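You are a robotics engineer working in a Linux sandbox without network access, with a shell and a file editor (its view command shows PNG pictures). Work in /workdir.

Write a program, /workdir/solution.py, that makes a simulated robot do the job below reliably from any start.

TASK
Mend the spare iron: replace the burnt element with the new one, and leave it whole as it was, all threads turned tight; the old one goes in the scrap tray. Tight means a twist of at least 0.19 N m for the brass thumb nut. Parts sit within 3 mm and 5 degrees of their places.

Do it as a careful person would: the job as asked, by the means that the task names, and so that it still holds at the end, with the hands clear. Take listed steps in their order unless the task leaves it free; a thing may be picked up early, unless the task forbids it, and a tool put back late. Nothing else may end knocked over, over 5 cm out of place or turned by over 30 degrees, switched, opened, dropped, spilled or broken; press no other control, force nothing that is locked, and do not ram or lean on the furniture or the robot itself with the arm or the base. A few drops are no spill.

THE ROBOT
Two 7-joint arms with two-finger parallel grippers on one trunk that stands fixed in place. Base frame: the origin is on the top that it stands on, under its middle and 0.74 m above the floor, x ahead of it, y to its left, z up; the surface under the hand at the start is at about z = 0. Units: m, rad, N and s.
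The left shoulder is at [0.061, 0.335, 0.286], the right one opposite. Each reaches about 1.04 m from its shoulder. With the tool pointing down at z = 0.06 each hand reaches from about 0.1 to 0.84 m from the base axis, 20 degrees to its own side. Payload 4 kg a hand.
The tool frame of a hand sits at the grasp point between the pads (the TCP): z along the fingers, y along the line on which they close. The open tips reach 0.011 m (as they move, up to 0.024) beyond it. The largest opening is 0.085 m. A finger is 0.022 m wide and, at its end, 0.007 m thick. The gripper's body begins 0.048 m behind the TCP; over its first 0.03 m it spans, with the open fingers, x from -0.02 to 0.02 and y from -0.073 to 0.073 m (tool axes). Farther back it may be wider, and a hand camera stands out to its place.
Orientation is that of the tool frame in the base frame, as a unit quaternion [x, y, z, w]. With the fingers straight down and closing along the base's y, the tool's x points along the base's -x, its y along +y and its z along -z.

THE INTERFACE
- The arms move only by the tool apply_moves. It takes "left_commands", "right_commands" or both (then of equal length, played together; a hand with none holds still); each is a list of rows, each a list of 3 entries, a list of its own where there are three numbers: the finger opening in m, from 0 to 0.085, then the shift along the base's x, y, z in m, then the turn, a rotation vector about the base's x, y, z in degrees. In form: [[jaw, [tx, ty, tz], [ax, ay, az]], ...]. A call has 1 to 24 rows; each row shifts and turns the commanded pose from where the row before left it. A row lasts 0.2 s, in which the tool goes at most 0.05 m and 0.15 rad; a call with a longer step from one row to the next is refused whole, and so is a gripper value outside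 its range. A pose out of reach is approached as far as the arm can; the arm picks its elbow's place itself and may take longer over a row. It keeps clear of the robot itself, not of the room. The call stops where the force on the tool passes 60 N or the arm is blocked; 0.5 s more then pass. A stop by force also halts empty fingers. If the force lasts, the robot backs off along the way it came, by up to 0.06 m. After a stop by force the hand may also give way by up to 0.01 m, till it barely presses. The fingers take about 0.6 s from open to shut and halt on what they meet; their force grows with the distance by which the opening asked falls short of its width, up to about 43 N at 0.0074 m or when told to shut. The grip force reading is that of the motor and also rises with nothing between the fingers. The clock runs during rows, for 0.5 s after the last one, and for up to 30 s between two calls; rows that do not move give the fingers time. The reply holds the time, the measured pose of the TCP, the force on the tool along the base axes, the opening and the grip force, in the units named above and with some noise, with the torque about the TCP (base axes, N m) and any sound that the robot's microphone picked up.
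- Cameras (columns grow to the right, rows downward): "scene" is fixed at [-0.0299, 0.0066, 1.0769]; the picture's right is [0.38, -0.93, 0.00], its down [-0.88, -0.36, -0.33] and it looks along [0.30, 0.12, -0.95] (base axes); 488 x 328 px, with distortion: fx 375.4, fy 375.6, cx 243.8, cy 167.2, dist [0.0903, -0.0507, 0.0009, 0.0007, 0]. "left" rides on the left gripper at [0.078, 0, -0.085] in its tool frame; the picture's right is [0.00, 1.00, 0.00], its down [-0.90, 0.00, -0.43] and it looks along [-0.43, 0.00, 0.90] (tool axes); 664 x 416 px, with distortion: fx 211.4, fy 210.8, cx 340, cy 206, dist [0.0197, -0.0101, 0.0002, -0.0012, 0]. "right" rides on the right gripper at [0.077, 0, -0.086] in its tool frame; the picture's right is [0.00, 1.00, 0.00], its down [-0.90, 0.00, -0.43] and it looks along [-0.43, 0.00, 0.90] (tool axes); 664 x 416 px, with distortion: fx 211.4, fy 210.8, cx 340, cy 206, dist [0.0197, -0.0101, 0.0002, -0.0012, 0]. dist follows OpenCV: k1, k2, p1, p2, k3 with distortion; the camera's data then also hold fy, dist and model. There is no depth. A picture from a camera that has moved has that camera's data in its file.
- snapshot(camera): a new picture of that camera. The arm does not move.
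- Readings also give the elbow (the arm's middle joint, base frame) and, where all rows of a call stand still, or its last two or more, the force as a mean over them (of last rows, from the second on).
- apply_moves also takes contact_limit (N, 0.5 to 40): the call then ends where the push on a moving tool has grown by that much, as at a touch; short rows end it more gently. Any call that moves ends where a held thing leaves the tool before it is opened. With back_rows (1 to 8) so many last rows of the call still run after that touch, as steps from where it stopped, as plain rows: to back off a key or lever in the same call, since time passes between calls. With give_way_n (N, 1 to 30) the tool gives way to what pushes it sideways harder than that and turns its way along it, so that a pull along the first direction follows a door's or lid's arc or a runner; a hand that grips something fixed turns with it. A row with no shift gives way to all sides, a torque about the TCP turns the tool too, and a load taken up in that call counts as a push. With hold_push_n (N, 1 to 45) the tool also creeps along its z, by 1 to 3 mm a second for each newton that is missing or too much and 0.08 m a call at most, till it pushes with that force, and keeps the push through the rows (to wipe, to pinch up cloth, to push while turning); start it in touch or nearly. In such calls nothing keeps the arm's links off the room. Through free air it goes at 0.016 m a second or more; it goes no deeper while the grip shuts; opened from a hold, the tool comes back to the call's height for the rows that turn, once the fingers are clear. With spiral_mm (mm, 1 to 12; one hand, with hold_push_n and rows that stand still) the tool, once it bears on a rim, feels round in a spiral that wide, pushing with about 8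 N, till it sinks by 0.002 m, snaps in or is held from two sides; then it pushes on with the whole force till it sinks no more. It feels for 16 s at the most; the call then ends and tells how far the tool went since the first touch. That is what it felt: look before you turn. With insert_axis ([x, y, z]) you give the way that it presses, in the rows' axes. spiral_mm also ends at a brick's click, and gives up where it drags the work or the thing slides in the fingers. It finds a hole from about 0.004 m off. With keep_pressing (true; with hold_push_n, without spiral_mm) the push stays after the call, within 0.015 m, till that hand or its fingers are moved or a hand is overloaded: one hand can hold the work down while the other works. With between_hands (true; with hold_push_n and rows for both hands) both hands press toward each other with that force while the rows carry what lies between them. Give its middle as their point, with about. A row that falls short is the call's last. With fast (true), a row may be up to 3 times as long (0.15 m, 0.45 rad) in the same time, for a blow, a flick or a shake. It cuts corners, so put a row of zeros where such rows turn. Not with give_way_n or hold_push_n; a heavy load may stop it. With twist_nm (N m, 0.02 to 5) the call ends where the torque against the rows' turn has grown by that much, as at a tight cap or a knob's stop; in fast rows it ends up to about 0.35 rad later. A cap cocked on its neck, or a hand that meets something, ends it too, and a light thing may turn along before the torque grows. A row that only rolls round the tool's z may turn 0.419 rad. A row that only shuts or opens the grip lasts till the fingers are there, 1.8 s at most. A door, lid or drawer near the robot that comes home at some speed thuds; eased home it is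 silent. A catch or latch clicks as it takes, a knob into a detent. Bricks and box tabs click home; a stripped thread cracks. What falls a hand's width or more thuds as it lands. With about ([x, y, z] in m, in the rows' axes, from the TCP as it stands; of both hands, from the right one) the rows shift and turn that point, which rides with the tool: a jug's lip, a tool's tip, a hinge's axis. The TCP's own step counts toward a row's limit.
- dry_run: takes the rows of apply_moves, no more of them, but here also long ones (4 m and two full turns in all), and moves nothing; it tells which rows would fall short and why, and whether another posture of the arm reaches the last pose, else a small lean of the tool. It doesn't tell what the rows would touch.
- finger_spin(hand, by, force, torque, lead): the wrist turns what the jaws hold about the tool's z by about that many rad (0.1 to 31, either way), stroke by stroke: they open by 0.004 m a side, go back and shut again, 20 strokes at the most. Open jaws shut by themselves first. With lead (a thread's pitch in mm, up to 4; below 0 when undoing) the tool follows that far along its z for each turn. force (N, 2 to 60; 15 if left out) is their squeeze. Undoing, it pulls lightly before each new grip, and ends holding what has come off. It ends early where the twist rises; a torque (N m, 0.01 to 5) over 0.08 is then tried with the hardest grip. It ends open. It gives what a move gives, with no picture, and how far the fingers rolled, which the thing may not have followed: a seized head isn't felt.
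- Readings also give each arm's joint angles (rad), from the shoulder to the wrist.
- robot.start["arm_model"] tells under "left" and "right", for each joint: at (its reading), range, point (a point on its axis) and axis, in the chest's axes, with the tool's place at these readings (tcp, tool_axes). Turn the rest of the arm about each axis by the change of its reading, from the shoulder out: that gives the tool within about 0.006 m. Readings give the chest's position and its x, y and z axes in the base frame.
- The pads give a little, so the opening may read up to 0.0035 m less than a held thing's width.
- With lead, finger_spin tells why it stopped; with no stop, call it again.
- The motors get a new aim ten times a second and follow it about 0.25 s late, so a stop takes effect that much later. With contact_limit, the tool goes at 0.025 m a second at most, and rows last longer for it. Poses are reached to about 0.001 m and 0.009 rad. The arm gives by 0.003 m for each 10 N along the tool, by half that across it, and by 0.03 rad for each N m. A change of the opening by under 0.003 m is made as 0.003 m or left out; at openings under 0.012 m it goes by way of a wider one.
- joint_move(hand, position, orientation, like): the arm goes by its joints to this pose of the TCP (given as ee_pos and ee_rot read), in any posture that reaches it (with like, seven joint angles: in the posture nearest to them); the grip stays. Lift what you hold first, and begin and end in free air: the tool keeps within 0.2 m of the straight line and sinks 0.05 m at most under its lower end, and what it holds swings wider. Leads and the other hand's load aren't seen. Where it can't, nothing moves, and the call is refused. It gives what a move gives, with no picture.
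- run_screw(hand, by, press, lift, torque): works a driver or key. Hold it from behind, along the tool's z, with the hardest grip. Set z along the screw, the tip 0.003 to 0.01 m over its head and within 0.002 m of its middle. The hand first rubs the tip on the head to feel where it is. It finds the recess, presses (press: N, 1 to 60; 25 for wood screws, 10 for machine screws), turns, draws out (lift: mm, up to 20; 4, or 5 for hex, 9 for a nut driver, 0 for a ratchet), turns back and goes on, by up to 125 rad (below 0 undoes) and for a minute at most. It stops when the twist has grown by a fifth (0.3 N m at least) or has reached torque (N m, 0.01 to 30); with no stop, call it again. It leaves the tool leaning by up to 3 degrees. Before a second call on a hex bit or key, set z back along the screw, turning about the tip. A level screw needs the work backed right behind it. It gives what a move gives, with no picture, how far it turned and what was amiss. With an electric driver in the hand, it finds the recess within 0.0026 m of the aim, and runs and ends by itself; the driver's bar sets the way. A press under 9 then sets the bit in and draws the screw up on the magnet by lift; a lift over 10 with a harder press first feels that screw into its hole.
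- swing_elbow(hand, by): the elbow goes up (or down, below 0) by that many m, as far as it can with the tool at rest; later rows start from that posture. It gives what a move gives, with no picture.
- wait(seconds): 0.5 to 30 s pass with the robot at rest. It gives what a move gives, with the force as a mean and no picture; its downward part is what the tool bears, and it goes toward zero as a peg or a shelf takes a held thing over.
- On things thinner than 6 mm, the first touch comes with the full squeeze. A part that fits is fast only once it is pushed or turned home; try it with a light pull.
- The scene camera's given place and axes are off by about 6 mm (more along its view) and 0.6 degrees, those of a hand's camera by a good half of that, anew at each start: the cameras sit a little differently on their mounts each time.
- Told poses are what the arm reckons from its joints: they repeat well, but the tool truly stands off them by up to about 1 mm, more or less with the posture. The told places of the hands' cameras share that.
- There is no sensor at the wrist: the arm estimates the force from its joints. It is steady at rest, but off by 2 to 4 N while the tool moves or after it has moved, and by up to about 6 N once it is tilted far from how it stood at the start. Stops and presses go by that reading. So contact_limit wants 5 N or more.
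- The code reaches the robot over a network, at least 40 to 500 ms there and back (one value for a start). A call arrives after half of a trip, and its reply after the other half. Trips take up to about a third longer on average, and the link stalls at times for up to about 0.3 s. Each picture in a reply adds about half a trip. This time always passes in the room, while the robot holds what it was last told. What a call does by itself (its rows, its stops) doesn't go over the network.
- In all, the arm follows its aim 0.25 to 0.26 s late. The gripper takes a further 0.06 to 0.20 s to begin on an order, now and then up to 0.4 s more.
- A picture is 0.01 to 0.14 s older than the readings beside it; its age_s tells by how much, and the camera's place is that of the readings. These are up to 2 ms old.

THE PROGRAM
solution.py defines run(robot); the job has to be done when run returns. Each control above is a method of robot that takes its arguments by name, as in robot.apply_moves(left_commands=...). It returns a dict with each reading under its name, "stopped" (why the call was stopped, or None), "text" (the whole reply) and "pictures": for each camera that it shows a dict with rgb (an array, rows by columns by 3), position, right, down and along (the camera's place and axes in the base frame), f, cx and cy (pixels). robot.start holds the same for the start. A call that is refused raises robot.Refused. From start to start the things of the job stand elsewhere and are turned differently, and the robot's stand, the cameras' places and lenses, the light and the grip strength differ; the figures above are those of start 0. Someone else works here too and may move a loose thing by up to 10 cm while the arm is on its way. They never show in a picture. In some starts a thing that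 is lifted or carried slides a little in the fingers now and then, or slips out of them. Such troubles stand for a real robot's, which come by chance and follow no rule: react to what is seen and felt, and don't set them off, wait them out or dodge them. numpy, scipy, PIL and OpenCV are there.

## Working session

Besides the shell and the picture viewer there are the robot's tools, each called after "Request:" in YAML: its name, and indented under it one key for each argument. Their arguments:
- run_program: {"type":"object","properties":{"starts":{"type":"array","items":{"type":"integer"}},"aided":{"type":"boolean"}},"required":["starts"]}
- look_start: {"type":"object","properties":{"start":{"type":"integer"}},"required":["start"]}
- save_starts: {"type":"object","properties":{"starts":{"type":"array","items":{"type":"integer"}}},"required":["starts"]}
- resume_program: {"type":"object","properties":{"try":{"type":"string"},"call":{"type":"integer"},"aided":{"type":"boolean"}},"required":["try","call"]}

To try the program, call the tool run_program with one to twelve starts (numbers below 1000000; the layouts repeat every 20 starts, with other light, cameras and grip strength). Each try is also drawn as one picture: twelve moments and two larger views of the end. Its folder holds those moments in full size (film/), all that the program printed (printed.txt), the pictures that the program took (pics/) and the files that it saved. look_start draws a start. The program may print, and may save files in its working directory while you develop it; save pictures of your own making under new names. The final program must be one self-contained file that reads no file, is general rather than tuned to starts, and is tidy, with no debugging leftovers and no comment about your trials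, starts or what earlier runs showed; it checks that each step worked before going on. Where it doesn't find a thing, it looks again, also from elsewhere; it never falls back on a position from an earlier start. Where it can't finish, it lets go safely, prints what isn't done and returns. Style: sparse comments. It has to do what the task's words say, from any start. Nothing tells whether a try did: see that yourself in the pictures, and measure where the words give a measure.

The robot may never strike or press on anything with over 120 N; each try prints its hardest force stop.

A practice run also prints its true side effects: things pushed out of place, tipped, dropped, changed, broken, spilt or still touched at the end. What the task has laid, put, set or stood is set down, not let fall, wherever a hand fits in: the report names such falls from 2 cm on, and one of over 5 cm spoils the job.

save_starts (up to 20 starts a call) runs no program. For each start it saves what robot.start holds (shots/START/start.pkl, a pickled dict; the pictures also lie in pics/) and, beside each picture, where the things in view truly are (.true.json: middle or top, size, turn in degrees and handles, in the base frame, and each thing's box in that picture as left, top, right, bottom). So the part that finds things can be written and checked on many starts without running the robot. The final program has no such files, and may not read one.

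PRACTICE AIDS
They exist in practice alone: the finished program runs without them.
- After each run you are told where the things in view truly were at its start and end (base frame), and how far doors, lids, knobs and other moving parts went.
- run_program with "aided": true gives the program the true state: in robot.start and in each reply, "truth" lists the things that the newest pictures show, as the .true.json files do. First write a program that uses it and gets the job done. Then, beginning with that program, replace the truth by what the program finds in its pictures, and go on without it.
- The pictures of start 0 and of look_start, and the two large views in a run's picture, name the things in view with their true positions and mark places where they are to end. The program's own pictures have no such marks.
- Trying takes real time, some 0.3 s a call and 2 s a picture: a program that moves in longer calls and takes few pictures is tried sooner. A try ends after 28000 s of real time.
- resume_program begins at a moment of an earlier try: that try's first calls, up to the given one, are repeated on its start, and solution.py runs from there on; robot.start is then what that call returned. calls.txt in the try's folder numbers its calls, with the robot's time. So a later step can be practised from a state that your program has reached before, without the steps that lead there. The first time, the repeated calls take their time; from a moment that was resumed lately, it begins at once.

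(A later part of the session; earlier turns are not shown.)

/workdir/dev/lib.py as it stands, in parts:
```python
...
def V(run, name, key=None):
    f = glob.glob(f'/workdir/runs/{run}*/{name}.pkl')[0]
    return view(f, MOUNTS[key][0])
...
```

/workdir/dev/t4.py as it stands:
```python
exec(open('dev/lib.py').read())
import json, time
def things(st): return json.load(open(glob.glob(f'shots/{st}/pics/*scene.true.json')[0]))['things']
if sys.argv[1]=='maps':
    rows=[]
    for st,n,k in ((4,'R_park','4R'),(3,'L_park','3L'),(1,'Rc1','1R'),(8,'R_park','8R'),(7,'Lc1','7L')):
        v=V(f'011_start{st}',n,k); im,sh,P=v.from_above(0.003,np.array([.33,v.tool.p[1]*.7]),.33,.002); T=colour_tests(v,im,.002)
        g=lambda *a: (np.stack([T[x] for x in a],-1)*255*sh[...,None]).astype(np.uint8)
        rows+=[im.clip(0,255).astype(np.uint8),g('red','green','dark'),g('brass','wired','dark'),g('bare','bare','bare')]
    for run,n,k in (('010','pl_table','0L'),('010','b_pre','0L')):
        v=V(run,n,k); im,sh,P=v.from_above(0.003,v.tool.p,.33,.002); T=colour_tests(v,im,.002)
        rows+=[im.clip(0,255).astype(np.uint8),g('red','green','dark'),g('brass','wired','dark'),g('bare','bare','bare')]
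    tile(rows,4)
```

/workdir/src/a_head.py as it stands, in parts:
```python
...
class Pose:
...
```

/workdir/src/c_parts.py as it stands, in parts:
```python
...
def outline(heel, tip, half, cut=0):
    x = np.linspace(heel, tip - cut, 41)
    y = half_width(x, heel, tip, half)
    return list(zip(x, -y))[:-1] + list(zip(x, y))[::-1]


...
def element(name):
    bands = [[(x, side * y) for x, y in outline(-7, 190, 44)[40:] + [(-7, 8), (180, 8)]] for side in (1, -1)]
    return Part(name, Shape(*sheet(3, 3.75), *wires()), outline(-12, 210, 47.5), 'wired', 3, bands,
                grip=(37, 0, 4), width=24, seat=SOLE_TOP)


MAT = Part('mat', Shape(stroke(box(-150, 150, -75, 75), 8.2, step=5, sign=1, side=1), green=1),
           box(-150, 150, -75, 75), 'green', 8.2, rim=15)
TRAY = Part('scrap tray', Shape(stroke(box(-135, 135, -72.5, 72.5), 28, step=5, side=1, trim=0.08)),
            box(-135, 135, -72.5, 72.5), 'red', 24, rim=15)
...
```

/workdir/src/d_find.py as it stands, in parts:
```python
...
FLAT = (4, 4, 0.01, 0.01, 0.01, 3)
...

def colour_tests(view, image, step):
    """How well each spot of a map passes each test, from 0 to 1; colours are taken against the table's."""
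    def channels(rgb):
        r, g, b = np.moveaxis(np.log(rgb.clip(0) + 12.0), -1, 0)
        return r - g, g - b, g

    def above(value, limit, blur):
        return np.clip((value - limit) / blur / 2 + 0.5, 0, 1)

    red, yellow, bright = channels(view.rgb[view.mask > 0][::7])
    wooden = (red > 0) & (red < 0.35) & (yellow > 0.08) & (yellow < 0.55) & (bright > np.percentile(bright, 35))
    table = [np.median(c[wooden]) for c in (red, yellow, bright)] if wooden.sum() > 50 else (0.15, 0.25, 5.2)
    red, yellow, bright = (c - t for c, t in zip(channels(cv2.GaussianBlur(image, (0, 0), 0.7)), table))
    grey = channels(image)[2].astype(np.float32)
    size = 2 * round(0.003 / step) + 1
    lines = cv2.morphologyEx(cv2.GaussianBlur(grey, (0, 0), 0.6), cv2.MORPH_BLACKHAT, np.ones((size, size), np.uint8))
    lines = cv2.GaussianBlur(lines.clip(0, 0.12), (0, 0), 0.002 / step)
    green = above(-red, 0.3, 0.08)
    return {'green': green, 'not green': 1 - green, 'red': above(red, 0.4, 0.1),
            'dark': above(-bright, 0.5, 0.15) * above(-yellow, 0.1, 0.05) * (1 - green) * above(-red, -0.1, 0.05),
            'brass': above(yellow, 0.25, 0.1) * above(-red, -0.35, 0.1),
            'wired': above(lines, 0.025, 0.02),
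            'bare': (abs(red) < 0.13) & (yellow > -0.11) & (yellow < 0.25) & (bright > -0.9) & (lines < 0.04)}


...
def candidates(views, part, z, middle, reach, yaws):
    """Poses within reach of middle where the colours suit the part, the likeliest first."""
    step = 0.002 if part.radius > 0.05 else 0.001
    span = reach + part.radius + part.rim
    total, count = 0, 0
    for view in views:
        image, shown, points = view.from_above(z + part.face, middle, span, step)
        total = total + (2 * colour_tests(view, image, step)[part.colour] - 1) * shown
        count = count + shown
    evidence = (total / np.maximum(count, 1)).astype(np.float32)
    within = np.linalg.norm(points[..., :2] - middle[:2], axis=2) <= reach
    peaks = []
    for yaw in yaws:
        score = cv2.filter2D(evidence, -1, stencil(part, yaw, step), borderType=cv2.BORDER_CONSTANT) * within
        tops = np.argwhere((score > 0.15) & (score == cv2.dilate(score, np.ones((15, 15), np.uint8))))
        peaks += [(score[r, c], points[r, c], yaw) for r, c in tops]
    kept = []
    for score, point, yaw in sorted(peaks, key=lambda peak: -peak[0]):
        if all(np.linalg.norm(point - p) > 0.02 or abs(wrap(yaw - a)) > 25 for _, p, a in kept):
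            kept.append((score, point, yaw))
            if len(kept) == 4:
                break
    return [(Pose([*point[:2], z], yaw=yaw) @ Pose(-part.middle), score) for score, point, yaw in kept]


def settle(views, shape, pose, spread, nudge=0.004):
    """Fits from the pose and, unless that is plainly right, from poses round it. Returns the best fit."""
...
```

View /workdir/v/a.png

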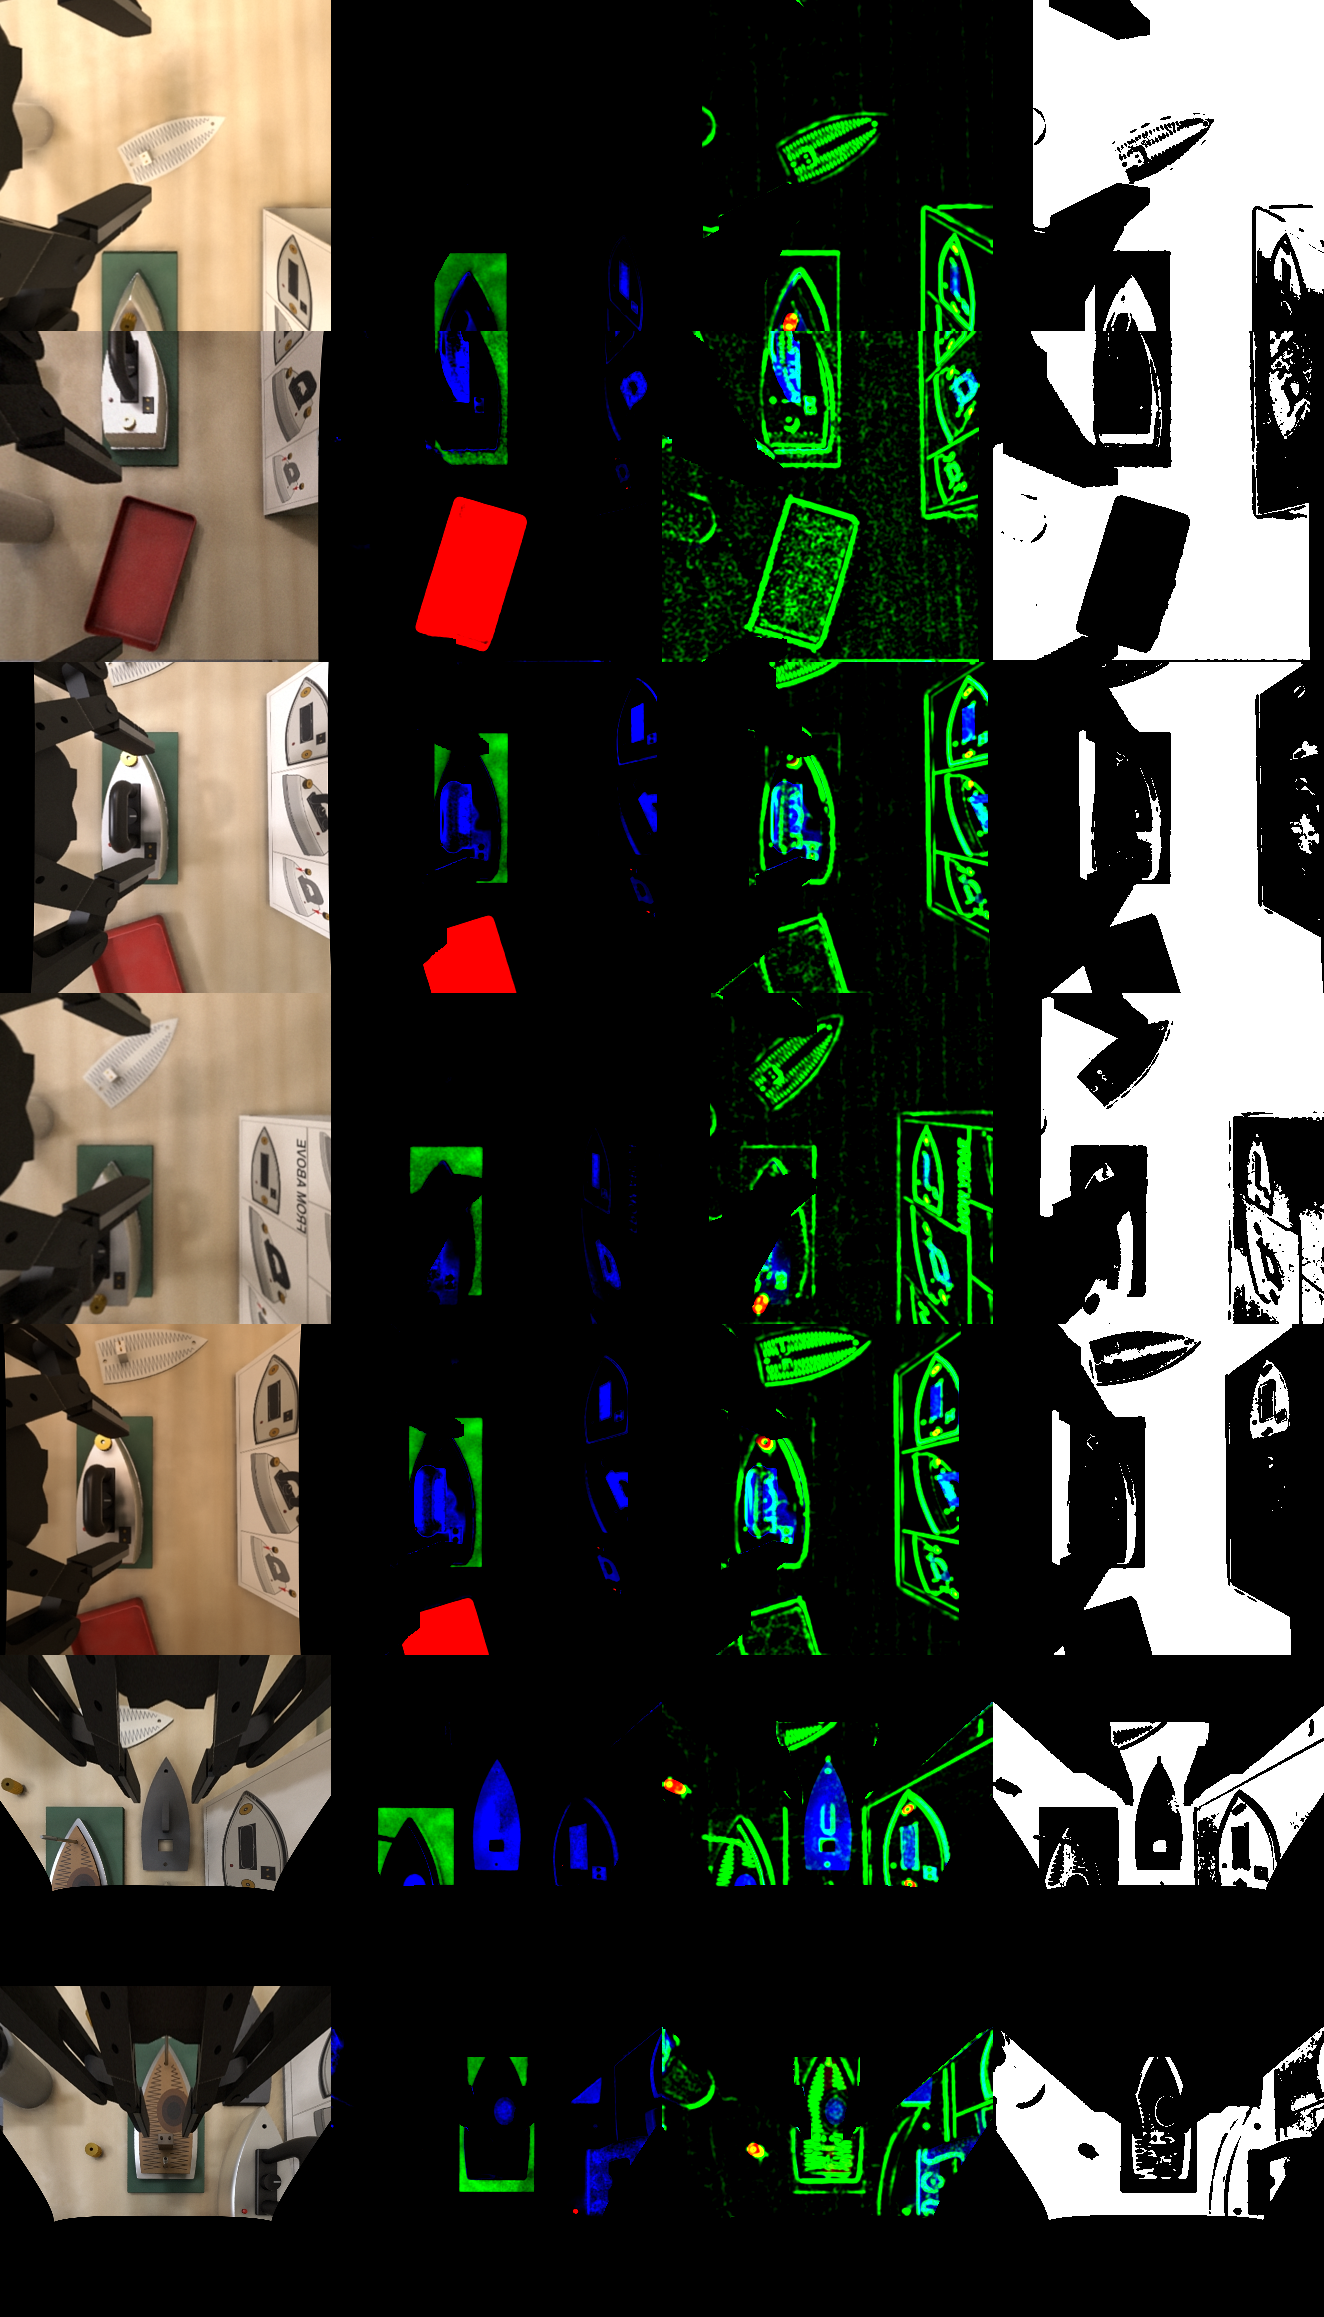

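```bash
cd /workdir; sed -i 's/green = above(-red, 0.3, 0.08)/green = above(-red, 0.23, 0.06)/' src/d_find.py
python - <<'E'
import re
s=open('/workdir/src/d_find.py').read()
s=s.replace("""    lines = cv2.GaussianBlur(lines.clip(0, 0.12), (0, 0), 0.002 / step)
""","""    lines = cv2.GaussianBlur(lines.clip(0, 0.12), (0, 0), 0.002 / step)
    lines -= np.percentile(lines[shown], 25) if shown.any() else 0
""").replace("def colour_tests(view, image, step)","def colour_tests(view, image, shown, step)").replace("colour_tests(view, image, step)[","colour_tests(view, image, shown, step)[").replace("above(lines, 0.025, 0.02)","above(lines, 0.018, 0.012)").replace("(lines < 0.04)","(lines < 0.035)")
open('/workdir/src/d_find.py','w').write(s)
E
cat >> dev/t4.py <<'E'
if sys.argv[1]=='find':
    for st in (1,3,4,5,6,7,8):
        T=things(st)
        for part,name,names,back,z,yaws in ((NEW,'new el',['R_park'],99,0,range(0,360,4)),(TRAY,'tray',['L_park'],0,0,range(-180,0,4)),(MAT,'mat',['R_park','L_park'],0,0,range(-180,0,4)),(COVER,'cover',['Rc0'],101,.022,range(0,360,6))):
            t=[t for t in T if name in t['name']][0]; tp=Pose([*(t.get('centre') or t['top'])[:2],z],yaw=t['yaw'])@Pose([-back*MM,0,0])
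            vs=[V(f'011_start{st}',n,f'{st}{n[0]}') for n in names]
            t0=time.process_time(); s=''
            for p,sc in candidates(vs,part,z,np.array([.3,vs[0].tool.p[1]*.8 if len(vs)==1 else 0]),.25,yaws):
                q,met,vis=settle(vs,part.shape,p,FLAT); d=tp.inv()@q; d0=tp.inv()@p
                s+=' | sc %.2f (%.0f %.0f %.0f) met %.2f vis %.2f (%.1f %.1f %.1f)'%(sc,*d0.at(part.middle)[:2]*1e3-part.middle[:2]*1e3,d0.yaw,met,vis,*(d.at(part.middle)-part.middle)[:2]*1e3,d.yaw)
            print(st,name,'%.1fs'%(time.process_time()-t0),s[:170])
E
python dev/t4.py find
```

```text
1 new el 1.2s  | sc 0.60 (2 -1 1) met 0.78 vis 0.83 (-0.5 -0.4 0.1) | sc 0.50 (35 1 1) met 0.51 vis 0.82 (24.2 0.2 0.8) | sc 0.50 (-52 -1 -179) met 0.43 vis 0.85 (-56.6 -0.8 -178.9) | 
1 tray 0.6s  | sc 0.83 (2 -1 -1) met 0.94 vis 0.68 (0.1 -0.6 -0.5) | sc 0.54 (6 19 -13) met 0.43 vis 0.72 (8.0 19.4 -12.4) | sc 0.47 (-6 11 27) met 0.60 vis 0.43 (-6.0 15.9 26.5) | s
1 mat 1.0s  | sc 0.28 (-1 1 2) met 0.42 vis 0.33 (0.7 -0.0 0.3) | sc 0.21 (63 39 -34) met 0.03 vis 0.33 (70.3 35.9 -35.0) | sc 0.21 (59 9 -6) met 0.30 vis 0.30 (50.8 0.3 0.2) | sc 0
1 cover 1.0s  | sc 0.39 (1 1 -0) met 0.83 vis 0.82 (0.1 0.8 -0.0) | sc 0.34 (-21 1 180) met 0.28 vis 0.80 (-22.3 3.7 177.1) | sc 0.26 (-37 -11 -156) met 0.30 vis 0.80 (-31.2 -10.8 -15
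3 new el 1.1s  | sc 0.53 (46 2 2) met 0.42 vis 0.82 (44.9 6.4 5.8) | sc 0.49 (1 -1 2) met 0.79 vis 0.71 (-0.4 0.0 0.2) | sc 0.48 (-36 -1 -178) met 0.48 vis 0.72 (-43.8 -2.9 -170.9) | s
3 tray 0.6s  | sc 0.92 (1 2 1) met 1.00 vis 0.58 (-0.0 2.2 -0.2) | sc 0.47 (4 11 -27) met 0.52 vis 0.67 (3.8 17.3 -26.3) | sc 0.44 (1 8 29) met 0.44 vis 0.93 (-8.6 1.9 28.5) | sc 0.3
3 mat 1.1s  | sc 0.30 (1 1 -2) met 0.46 vis 0.47 (0.5 -0.2 0.4) | sc 0.24 (65 1 2) met 0.34 vis 0.44 (72.7 0.3 0.6) | sc 0.20 (77 13 -90) met 0.08 vis 0.58 (75.7 9.3 -89.9) | sc 0.2
3 cover 0.9s  | sc 0.28 (53 269 -174) met 0.28 vis 0.66 (45.0 267.1 -175.3) | sc 0.26 (143 145 66) met 0.16 vis 0.30 (143.4 151.3 68.4) | sc 0.25 (71 267 24) met 0.25 vis 0.59 (70.4 2
4 new el 1.2s  | sc 0.55 (1 0 -1) met 0.75 vis 0.87 (-1.2 -0.3 0.3) | sc 0.48 (44 -0 -1) met 0.36 vis 0.97 (43.3 -7.9 -6.0) | sc 0.44 (-54 -1 179) met 0.43 vis 0.88 (-64.8 0.6 178.5) |
4 tray 0.6s  | sc 0.89 (-3 1 -0) met 0.95 vis 0.53 (-2.2 1.1 0.0) | sc 0.45 (10 -3 28) met 0.36 vis 0.62 (8.2 -5.7 24.5) | sc 0.45 (-3 11 -28) met 0.41 vis 0.60 (-10.2 11.9 -26.7) | 
4 mat 0.9s  | sc 0.27 (1 1 -2) met 0.42 vis 0.43 (-1.0 -0.2 -0.0) | sc 0.22 (39 -225 -26) met 0.00 vis 0.00 (38.7 -224.7 -26.0) | sc 0.22 (45 -1 -2) met 0.28 vis 0.43 (44.7 -0.2 0.1
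4 cover 0.8s  | sc 0.25 (139 159 72) met 0.27 vis 0.33 (141.1 164.0 72.2) | sc 0.24 (137 121 18) met 0.12 vis 0.54 (136.3 119.0 17.9) | sc 0.24 (137 -117 -18) met 0.18 vis 0.51 (141.9
5 new el 1.2s  | sc 0.48 (2 0 2) met 0.78 vis 0.70 (-0.5 0.1 0.2) | sc 0.44 (-65 -1 -178) met 0.51 vis 0.84 (-64.2 -0.4 -178.6) | sc 0.33 (-19 1 10) met 0.53 vis 0.76 (-15.8 2.2 3.5) |
5 tray 0.6s  | sc 0.90 (-0 -0 1) met 0.89 vis 0.62 (-0.4 0.8 0.4) | sc 0.50 (2 -2 29) met 0.39 vis 0.64 (2.5 -2.4 30.1) | sc 0.45 (-4 2 -27) met 0.52 vis 0.57 (-1.9 -0.8 -26.0) | sc 
5 mat 1.1s  | sc 0.28 (1 1 -2) met 0.42 vis 0.45 (-0.1 -0.3 -0.1) | sc 0.21 (65 1 2) met 0.26 vis 0.42 (64.9 -0.4 -0.2) | sc 0.19 (3 25 -14) met 0.05 vis 0.64 (-2.6 23.6 -10.9) | sc
5 cover 0.8s  | sc 0.25 (139 145 66) met 0.42 vis 0.32 (138.7 150.8 67.3) | sc 0.25 (139 -115 -24) met 0.34 vis 0.56 (142.6 -111.8 -23.4) | sc 0.24 (137 113 18) met 0.37 vis 0.54 (138
6 new el 1.2s  | sc 0.62 (2 -1 1) met 0.81 vis 0.86 (-0.5 -0.3 0.5) | sc 0.52 (-69 -1 -179) met 0.50 vis 0.84 (-71.9 -0.7 180.0) | sc 0.47 (46 -2 -3) met 0.37 vis 0.80 (34.9 -9.7 -8.4)
6 tray 0.7s  | sc 0.93 (-3 -1 -0) met 0.83 vis 0.67 (-3.1 1.7 0.5) | sc 0.47 (-4 4 28) met 0.34 vis 0.67 (1.7 5.8 26.0) | sc 0.44 (1 7 -28) met 0.34 vis 0.96 (1.2 7.9 -26.0) | sc 0.3
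6 mat 1.0s  | sc 0.26 (-3 1 -2) met 0.42 vis 0.43 (-2.6 0.2 -0.0) | sc 0.19 (47 1 2) met 0.30 vis 0.38 (46.6 0.2 0.1) | sc 0.19 (67 1 -2) met 0.29 vis 0.36 (66.6 0.1 0.0) | sc 0.19 
6 cover 0.9s  | sc 0.25 (141 153 72) met 0.17 vis 0.27 (146.1 154.4 70.9) | sc 0.25 (139 -111 -18) met 0.25 vis 0.55 (140.7 -110.7 -17.2) | sc 0.24 (139 115 18) met 0.10 vis 0.56 (130
7 new el 1.1s  | sc 0.52 (42 -1 -0) met 0.37 vis 0.74 (33.1 -2.3 0.6) | sc 0.50 (3 1 -0) met 0.73 vis 0.71 (0.3 -0.6 0.4) | sc 0.44 (-36 -1 -180) met 0.40 vis 0.71 (-35.2 -0.1 172.3) |
7 tray 0.6s  | sc 0.90 (-1 2 -1) met 0.87 vis 0.57 (0.6 2.1 0.4) | sc 0.45 (-5 7 27) met 0.32 vis 0.62 (-0.2 8.3 25.6) | sc 0.44 (-4 -2 -29) met 0.36 vis 0.48 (-6.1 -3.4 -28.4) | sc 
7 mat 0.9s  | sc 0.22 (-1 15 -6) met 0.16 vis 0.38 (-0.6 14.6 -1.6) | sc 0.21 (-3 37 14) met 0.03 vis 0.56 (0.4 36.6 15.6) | sc 0.19 (1 39 -18) met 0.03 vis 0.59 (-0.2 38.0 -15.7) |
7 cover 0.9s  | sc 0.26 (161 277 12) met 0.27 vis 0.48 (156.7 276.2 11.7) | sc 0.26 (161 277 -174) met 0.44 vis 0.17 (154.5 277.6 -172.9) | sc 0.26 (1 1 -0) met 0.83 vis 0.66 (0.4 0.6
8 new el 1.1s  | sc 0.35 (36 3 -1) met 0.47 vis 0.72 (25.4 2.9 0.0) | sc 0.34 (-63 0 -177) met 0.42 vis 0.78 (-71.5 -0.4 -177.6) | sc 0.32 (3 -1 3) met 0.64 vis 0.74 (0.6 1.0 0.3) | sc
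8 tray 0.6s  | sc 0.76 (1 1 1) met 1.00 vis 0.32 (0.3 -0.4 -0.4) | sc 0.48 (7 22 -15) met 0.43 vis 0.30 (7.6 17.8 -10.5) | sc 0.46 (-9 20 25) met 0.41 vis 0.54 (-8.4 18.8 21.2) | sc 
8 mat 1.0s  | sc 0.28 (-1 1 2) met 0.32 vis 0.31 (0.8 -0.3 0.6) | sc 0.20 (1 21 -10) met 0.05 vis 0.36 (-2.8 19.2 -8.3) | sc 0.18 (61 7 -6) met 0.18 vis 0.29 (60.6 1.4 -0.9) | sc 0.
8 cover 0.8s  | sc 0.30 (115 279 12) met 0.27 vis 0.58 (114.7 285.6 12.7) | sc 0.27 (85 287 168) met 0.31 vis 0.39 (83.3 288.0 164.6) | sc 0.26 (1 1 -0) met 0.81 vis 0.77 (0.5 0.4 0.1
```

```bash
cd /workdir; python - <<'E'
s=open('/workdir/src/d_find.py').read()
s=s.replace("""    size = 2 * round(0.003 / step) + 1
    lines = cv2.morphologyEx(cv2.GaussianBlur(grey, (0, 0), 0.6), cv2.MORPH_BLACKHAT, np.ones((size, size), np.uint8))
""","""    lines = cv2.morphologyEx(cv2.GaussianBlur(grey, (0, 0), 0.6), cv2.MORPH_BLACKHAT, disc(0.004 / step))
""").replace("""'wired': above(lines, 0.018, 0.012),""","""'wired': above(cv2.morphologyEx(lines, cv2.MORPH_CLOSE, disc(0.012 / step)), 0.018, 0.012),""").replace("""def colour_tests(""","""def disc(radius):
    return cv2.getStructuringElement(cv2.MORPH_ELLIPSE, (2 * round(radius) + 1,) * 2)


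def colour_tests(""").replace("len(kept) == 4","len(kept) == 6")
open('/workdir/src/d_find.py','w').write(s)
s=open('/workdir/src/c_parts.py').read()
s=s.replace("""    bands = [[(x, side * y) for x, y in outline(-7, 190, 44)[40:] + [(-7, 8), (180, 8)]] for side in (1, -1)]
""","").replace("'wired', 3, bands,","'wired', 3, rim=20,")
s=s.replace("""'green', 8.2, rim=15)""","""'green', 8.2,
           [box(-150, -126, -75, 75), box(126, 150, -75, 75), box(-150, 150, -75, -58), box(-150, 150, 58, 75)], rim=15)""")
open('/workdir/src/c_parts.py','w').write(s)
E
python dev/t4.py find | grep -v "tray\|cover"
```

```text
1 new el 1.4s  | sc 0.78 (4 4 1) met 0.78 vis 0.83 (-0.5 -0.3 0.1) | sc 0.62 (-52 4 177) met 0.45 vis 0.84 (-48.5 1.8 178.3) | sc 0.60 (-30 8 165) met 0.33 vis 0.82 (-32.8 10.8 163.9) 
1 mat 1.0s  | sc 0.43 (-1 -3 -2) met 0.42 vis 0.33 (0.7 -0.1 0.2) | sc 0.22 (73 -79 -90) met 0.00 vis 0.00 (72.7 -78.7 -90.0) | sc 0.21 (65 -79 86) met 0.00 vis 0.00 (64.7 -78.7 86.
3 new el 1.3s  | sc 0.76 (13 3 -2) met 0.62 vis 0.71 (7.4 1.8 1.8) | sc 0.69 (-25 11 166) met 0.37 vis 0.81 (-24.1 11.2 165.9) | sc 0.55 (-30 -10 -166) met 0.40 vis 0.70 (-29.9 -3.6 -1
3 mat 1.3s  | sc 0.39 (1 -1 -2) met 0.46 vis 0.47 (0.5 -0.3 0.4) | sc 0.23 (-37 -3 2) met 0.30 vis 0.42 (-37.3 -0.7 0.5) | sc 0.20 (67 -77 86) met 0.14 vis 0.30 (71.9 -76.9 88.3) | 
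4 new el 1.3s  | sc 0.75 (1 -4 -1) met 0.75 vis 0.87 (-1.2 -0.4 0.3) | sc 0.67 (-30 -9 -169) met 0.32 vis 0.95 (-36.1 -7.8 -169.2) | sc 0.56 (-25 7 163) met 0.38 vis 0.91 (-27.2 8.0 16
4 mat 1.2s  | sc 0.33 (1 -3 -2) met 0.42 vis 0.43 (-1.0 -0.3 0.0) | sc 0.20 (-37 -3 2) met 0.29 vis 0.35 (-37.3 -0.5 0.2) | sc 0.19 (73 -79 -90) met 0.19 vis 0.25 (73.2 -78.7 -90.3)
5 new el 1.4s  | sc 0.61 (-10 5 6) met 0.77 vis 0.70 (-0.5 0.1 0.3) | sc 0.60 (-54 -10 -170) met 0.44 vis 0.81 (-51.5 -3.7 -171.2) | sc 0.58 (-61 9 170) met 0.45 vis 0.78 (-59.7 4.3 17
5 mat 1.4s  | sc 0.38 (1 -3 -2) met 0.42 vis 0.45 (0.1 -0.4 -0.1) | sc 0.22 (-39 -1 -2) met 0.32 vis 0.46 (-37.6 -0.3 0.0) | sc 0.19 (73 -79 -90) met 0.16 vis 0.28 (74.7 -78.7 -90.2
6 new el 1.3s  | sc 0.82 (-7 -3 1) met 0.81 vis 0.86 (-0.4 -0.3 0.5) | sc 0.62 (-31 -8 -163) met 0.37 vis 0.89 (-32.3 -5.3 -164.0) | sc 0.61 (-62 -0 173) met 0.52 vis 0.82 (-59.9 3.0 1
6 mat 1.3s  | sc 0.36 (-1 -1 -2) met 0.41 vis 0.43 (-2.3 0.2 -0.0) | sc 0.21 (-41 -1 -2) met 0.27 vis 0.45 (-33.3 0.2 -0.0) | sc 0.18 (43 -3 -2) met 0.31 vis 0.40 (33.6 0.2 -0.0) | 
7 new el 1.5s  | sc 0.68 (4 -5 4) met 0.75 vis 0.71 (0.1 -0.7 0.5) | sc 0.62 (-19 -10 -164) met 0.35 vis 0.78 (-23.1 -9.8 -166.4) | sc 0.53 (163 162 -84) met 0.21 vis 0.81 (154.5 168.1
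7 mat 1.1s  | sc 0.30 (1 -3 -2) met 0.17 vis 0.35 (-0.1 -2.8 -0.2) | sc 0.19 (-69 -73 -90) met 0.00 vis 0.00 (-69.3 -72.7 -90.0) | sc 0.19 (71 -77 -90) met 0.20 vis 0.22 (73.3 -76.7
8 new el 1.4s  | sc 0.75 (6 5 -1) met 0.68 vis 0.74 (0.5 1.1 0.3) | sc 0.61 (-30 9 167) met 0.38 vis 0.72 (-26.7 6.6 170.5) | sc 0.60 (6 355 -41) met 0.26 vis 0.82 (3.3 353.8 -39.2) | 
8 mat 1.0s  | sc 0.38 (1 -3 -2) met 0.32 vis 0.31 (0.2 -0.2 0.4) | sc 0.21 (-39 -3 -2) met 0.20 vis 0.35 (-31.3 -0.4 0.4) | sc 0.19 (-1 127 -2) met 0.14 vis 0.65 (-0.8 128.5 0.7) | 
```

```bash
cd /workdir; grep -h "^gripped" runs/011_start*/printed.txt | cut -c1-140; sed -n '/^def thing/,$p' runs/017_start0/solution.py; cut -c1-330 runs/017_start0/printed.txt | tail -30; sed -n '/^def thing/,$p' runs/013_start0/solution.py | head -70
```

```text
gripped r t 44.9 p [ 0.2561 -0.4344  0.041 ] err [0.4 0.  0.2] yaw -20.95 z [-8.72  4.97] w 0.0241 gf 40.7 F [0.57 1.18 0.87] T [-0.21  0.23
gripped r t 46.4 p [ 0.2673 -0.4528  0.1313] err [ 0.   0.  -0.1] yaw -148.83 z [24.15 14.88] w 0.0 gf 33.9 F [0.73 0.7  0.17] T [-0.13  0.2
gripped r t 41.8 p [ 0.2926 -0.2325  0.0279] err [-0.9  0.5 -0.1] yaw -106.10 z [-0.09 -0.07] w 0.024 gf 41.6 F [1.34 0.08 2.93] T [0.   0.0
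gripped r t 40.2 p [ 0.2967 -0.2714  0.0289] err [-0.6 -0.3  0. ] yaw -26.95 z [-4.35  1.98] w 0.024 gf 44.0 F [ 0.78  2.07 -0.48] T [-0.37 
gripped r t 40.5 p [ 0.3316 -0.3196  0.0283] err [ 0.  -0.7  0.3] yaw 122.00 z [ 0.14 -0.21] w 0.0242 gf 43.9 F [ 1.62  0.13 -0.42] T [0.11 
gripped r t 37.8 p [ 0.3159 -0.3606  0.0281] err [0.  0.1 0.1] yaw 139.14 z [ 0.11 -0.04] w 0.0239 gf 42.5 F [-0.17 -0.52  1.31] T [ 0.1  -0
gripped r t 44.8 p [ 0.2495 -0.2504  0.0302] err [-0.5 -0.3  0.2] yaw -11.92 z [-14.43   2.99] w 0.024 gf 42.9 F [0.19 0.75 2.83] T [ 0.18 -
gripped r t 52.6 p [ 0.231  -0.4198  0.03  ] err [-0.1  0.1 -0. ] yaw -43.08 z [-10.73   9.98] w 0.0241 gf 40.7 F [-0.11 -2.34  0.96] T [ 0.
def thing(lst, name):
    return [t for t in lst if name in t['name'] and 'foot_top_z' in t]
def nut(r):
    r = r['truth'] if isinstance(r, dict) else r
    return [(x['centre'], x['yaw']) for x in thing(r, 'nut') + thing(r, 'sole') if x['centre'][0] > 0.2]
def sh(L, tag, r, n=8):
    T = [L.take(L.robot.wait(seconds=0.5))['left_ft_torque'][2] for _ in range(n)]
    print(tag, L.p.round(4), 'yaw %.1f' % yaw_of(L.R), L.width, r['left_finger_force'], L.force, 'T %.3f sd %.3f' % (np.mean(T), np.std(T)), nut(r), (r['stopped'] or '')[:90], [k for k in r if 'sound' in k])
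def run(robot):
    robot.start.update(robot.wait(seconds=0.5))
    L = Arm(robot, 'left')
    L.jaw = 0.033
    L.go([0.2798, 0.1724, 0.0825], Q(-100))
    r = L.rows([[0.0, Z, Z]] + [[0.0, Z, [0, 0, -10]]] * 4); sh(L, 'free', r)
    r = L.rows([[0.0, Z, [0, 0, -10]]] * 2); sh(L, 'free', r)
    for k in range(8):
        r = L.rows([[0.0, Z, [0, 0, -4]]] * 2); sh(L, 'step', r)
    r = L.rows([[0.0, Z, [0, 0, -10]]] * 4); sh(L, 'more', r)
    r = L.rows([[0.033, Z, Z]]); sh(L, 'open', r)
    r = L.rows([[0.033, Z, [0, 0, -4]]] * 2); sh(L, 'open', r)
    L.go([0.2798, 0.1724, 0.0825]); travel(L, L.cp, Q(-130))
    r = L.spin(by=1.5, torque=0.3, lead=1); sh(L, 'spin', r);  print([l for l in r['text'].split('\n') if not l.startswith(('left_', 'right_', 'chest', 'time'))])
free [0.2797 0.1721 0.0827] yaw -140.0 0.0239 42.7 [ 1.18 -0.21  0.54] T 0.105 sd 0.033 [([0.279, 0.172, 0.064], 144.0), ([0.28, 0.071, 0.038], -90.0)]  []
free [0.2795 0.1722 0.0826] yaw -160.0 0.0239 43.0 [-0.1  -0.29  0.59] T -0.089 sd 0.052 [([0.279, 0.172, 0.064], 124.0), ([0.28, 0.071, 0.038], -90.0)]  []
step [0.2795 0.1723 0.0825] yaw -168.1 0.0239 42.9 [0.86 0.52 1.76] T 0.076 sd 0.091 [([0.279, 0.172, 0.064], 117.0), ([0.28, 0.071, 0.038], -90.0)]  []
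step [0.2795 0.1724 0.0824] yaw -175.9 0.0239 42.2 [1.34 0.3  0.73] T 0.077 sd 0.116 [([0.279, 0.172, 0.064], 110.0), ([0.28, 0.071, 0.038], -90.0)]  []
step [0.2795 0.1724 0.0823] yaw 176.0 0.0244 42.5 [ 1.25  0.2  -0.12] T 0.319 sd 0.098 [([0.279, 0.172, 0.064], 103.0), ([0.28, 0.071, 0.038], -90.0)]  []
step [0.2793 0.1725 0.082 ] yaw 168.1 0.0244 43.0 [ 1.83 -0.47 -1.85] T 0.146 sd 0.079 [([0.279, 0.172, 0.064], 97.0), ([0.28, 0.071, 0.038], -90.0)]  []
step [0.2795 0.1726 0.0818] yaw 160.3 0.0248 43.0 [ 1.62  0.5  -1.49] T 0.299 sd 0.120 [([0.279, 0.172, 0.064], 94.0), ([0.28, 0.071, 0.038], -90.0)]  []
step [0.2795 0.1724 0.0815] yaw 151.8 0.0248 42.6 [ 0.01  2.4  -3.59] T -0.029 sd 0.122 [([0.279, 0.172, 0.064], 93.0), ([0.28, 0.071, 0.038], -90.0)]  []
step [0.2796 0.1724 0.0815] yaw 144.1 0.0244 42.5 [ 1.17  0.48 -3.79] T -0.091 sd 0.110 [([0.28, 0.172, 0.064], 93.0), ([0.28, 0.071, 0.038], -90.0)]  []
step [0.2797 0.1723 0.0815] yaw 136.2 0.0244 42.4 [ 0.71  0.72 -5.32] T 0.141 sd 0.083 [([0.28, 0.172, 0.064], 93.0), ([0.28, 0.071, 0.038], -90.0)]  []
more [0.2793 0.1726 0.0815] yaw 96.2 0.0248 42.6 [ 2.56 -0.03 -6.24] T 0.280 sd 0.088 [([0.28, 0.172, 0.064], 91.0), ([0.28, 0.071, 0.038], -90.0)]  []
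open [0.2796 0.1724 0.0801] yaw 96.2 0.0332 0.0 [1.6  0.93 2.72] T 0.131 sd 0.008 [([0.279, 0.172, 0.064], 91.0), ([0.279, 0.07, 0.038], -90.0)]  []
open [0.2791 0.1726 0.083 ] yaw 88.1 0.0332 0.1 [ 0.49  0.27 -0.16] T 0.007 sd 0.004 [([0.279, 0.172, 0.064], 91.0), ([0.279, 0.07, 0.038], -90.0)]  []
spin [0.2803 0.1724 0.0828] yaw -134.4 0.0372 0.0 [ 0.88 -0.09  1.6 ] T -0.108 sd 0.004 [([0.279, 0.172, 0.064], 91.0), ([0.279, 0.07, 0.038], -90.0)] the twist at the wrist rose to the torque asked for []
['fingers rolled: 0.035', 'strokes: 2', 'stopped: the twist at the wrist rose to the torque asked for']
def thing(lst, name):
    return [t for t in lst if name in t['name'] and 'foot_top_z' in t]
def nut(r):
    t = thing(r['truth'] if isinstance(r, dict) else r, 'nut')
    print('      ', [(x['centre'], x['yaw'], x['tilt'], x['foot_top_z']) for x in t if x['centre'][0] > 0.2])
def run(robot):
    robot.start.update(robot.wait(seconds=0.5))
    L, R = Arm(robot, 'left'), Arm(robot, 'right')
    travel(R, [0.3, -0.45, 0.25], R.R)
    travel(L, [0.2, -0.05, 0.18], Q(-180), jaw=0.04)
    n = [0.141, -0.118]
    O = Q(-180, 0)
    travel(L, [n[0], n[1], 0.10], O)
    travel(L, [n[0], n[1], 0.026], O); L.show()
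    L.grip(0.021); L.show()
    travel(L, [n[0], n[1], 0.15], O)
    S = np.array([0.28, 0.173, 0])
    O = Q(-90)
    travel(L, [0.2, 0.17, 0.17], O)
    travel(L, S + [0, 0.0, 0.115], O); L.fine(S + [0, 0, 0.105], O); L.show(); L.snap('above'); nut(L.truth)
    r = L.go(S + [0, 0, 0.08], contact_limit=5, step=0.002); L.show('down'); nut(r)
    L.snap('down')
    for k in range(3):
        r = L.rows([[0.021, Z, [0, 0, -15]]] * 10, hold_push_n=5); L.show('turned'); nut(r)
        r = L.rows([[0.021, [0, 0, 0.003], Z], [0.021, Z, Z], [0.021, Z, Z]]); L.show('pulled'); nut(r)
        L.by([0, 0, -0.003])
        r = L.rows([[0.033, Z, Z]] + [[0.033, Z, [0, 0, 15]]] * 10); L.show('back'); nut(r)
        L.grip(0.021)
    L.snap('end'); truth(L.truth, 'sole')
```

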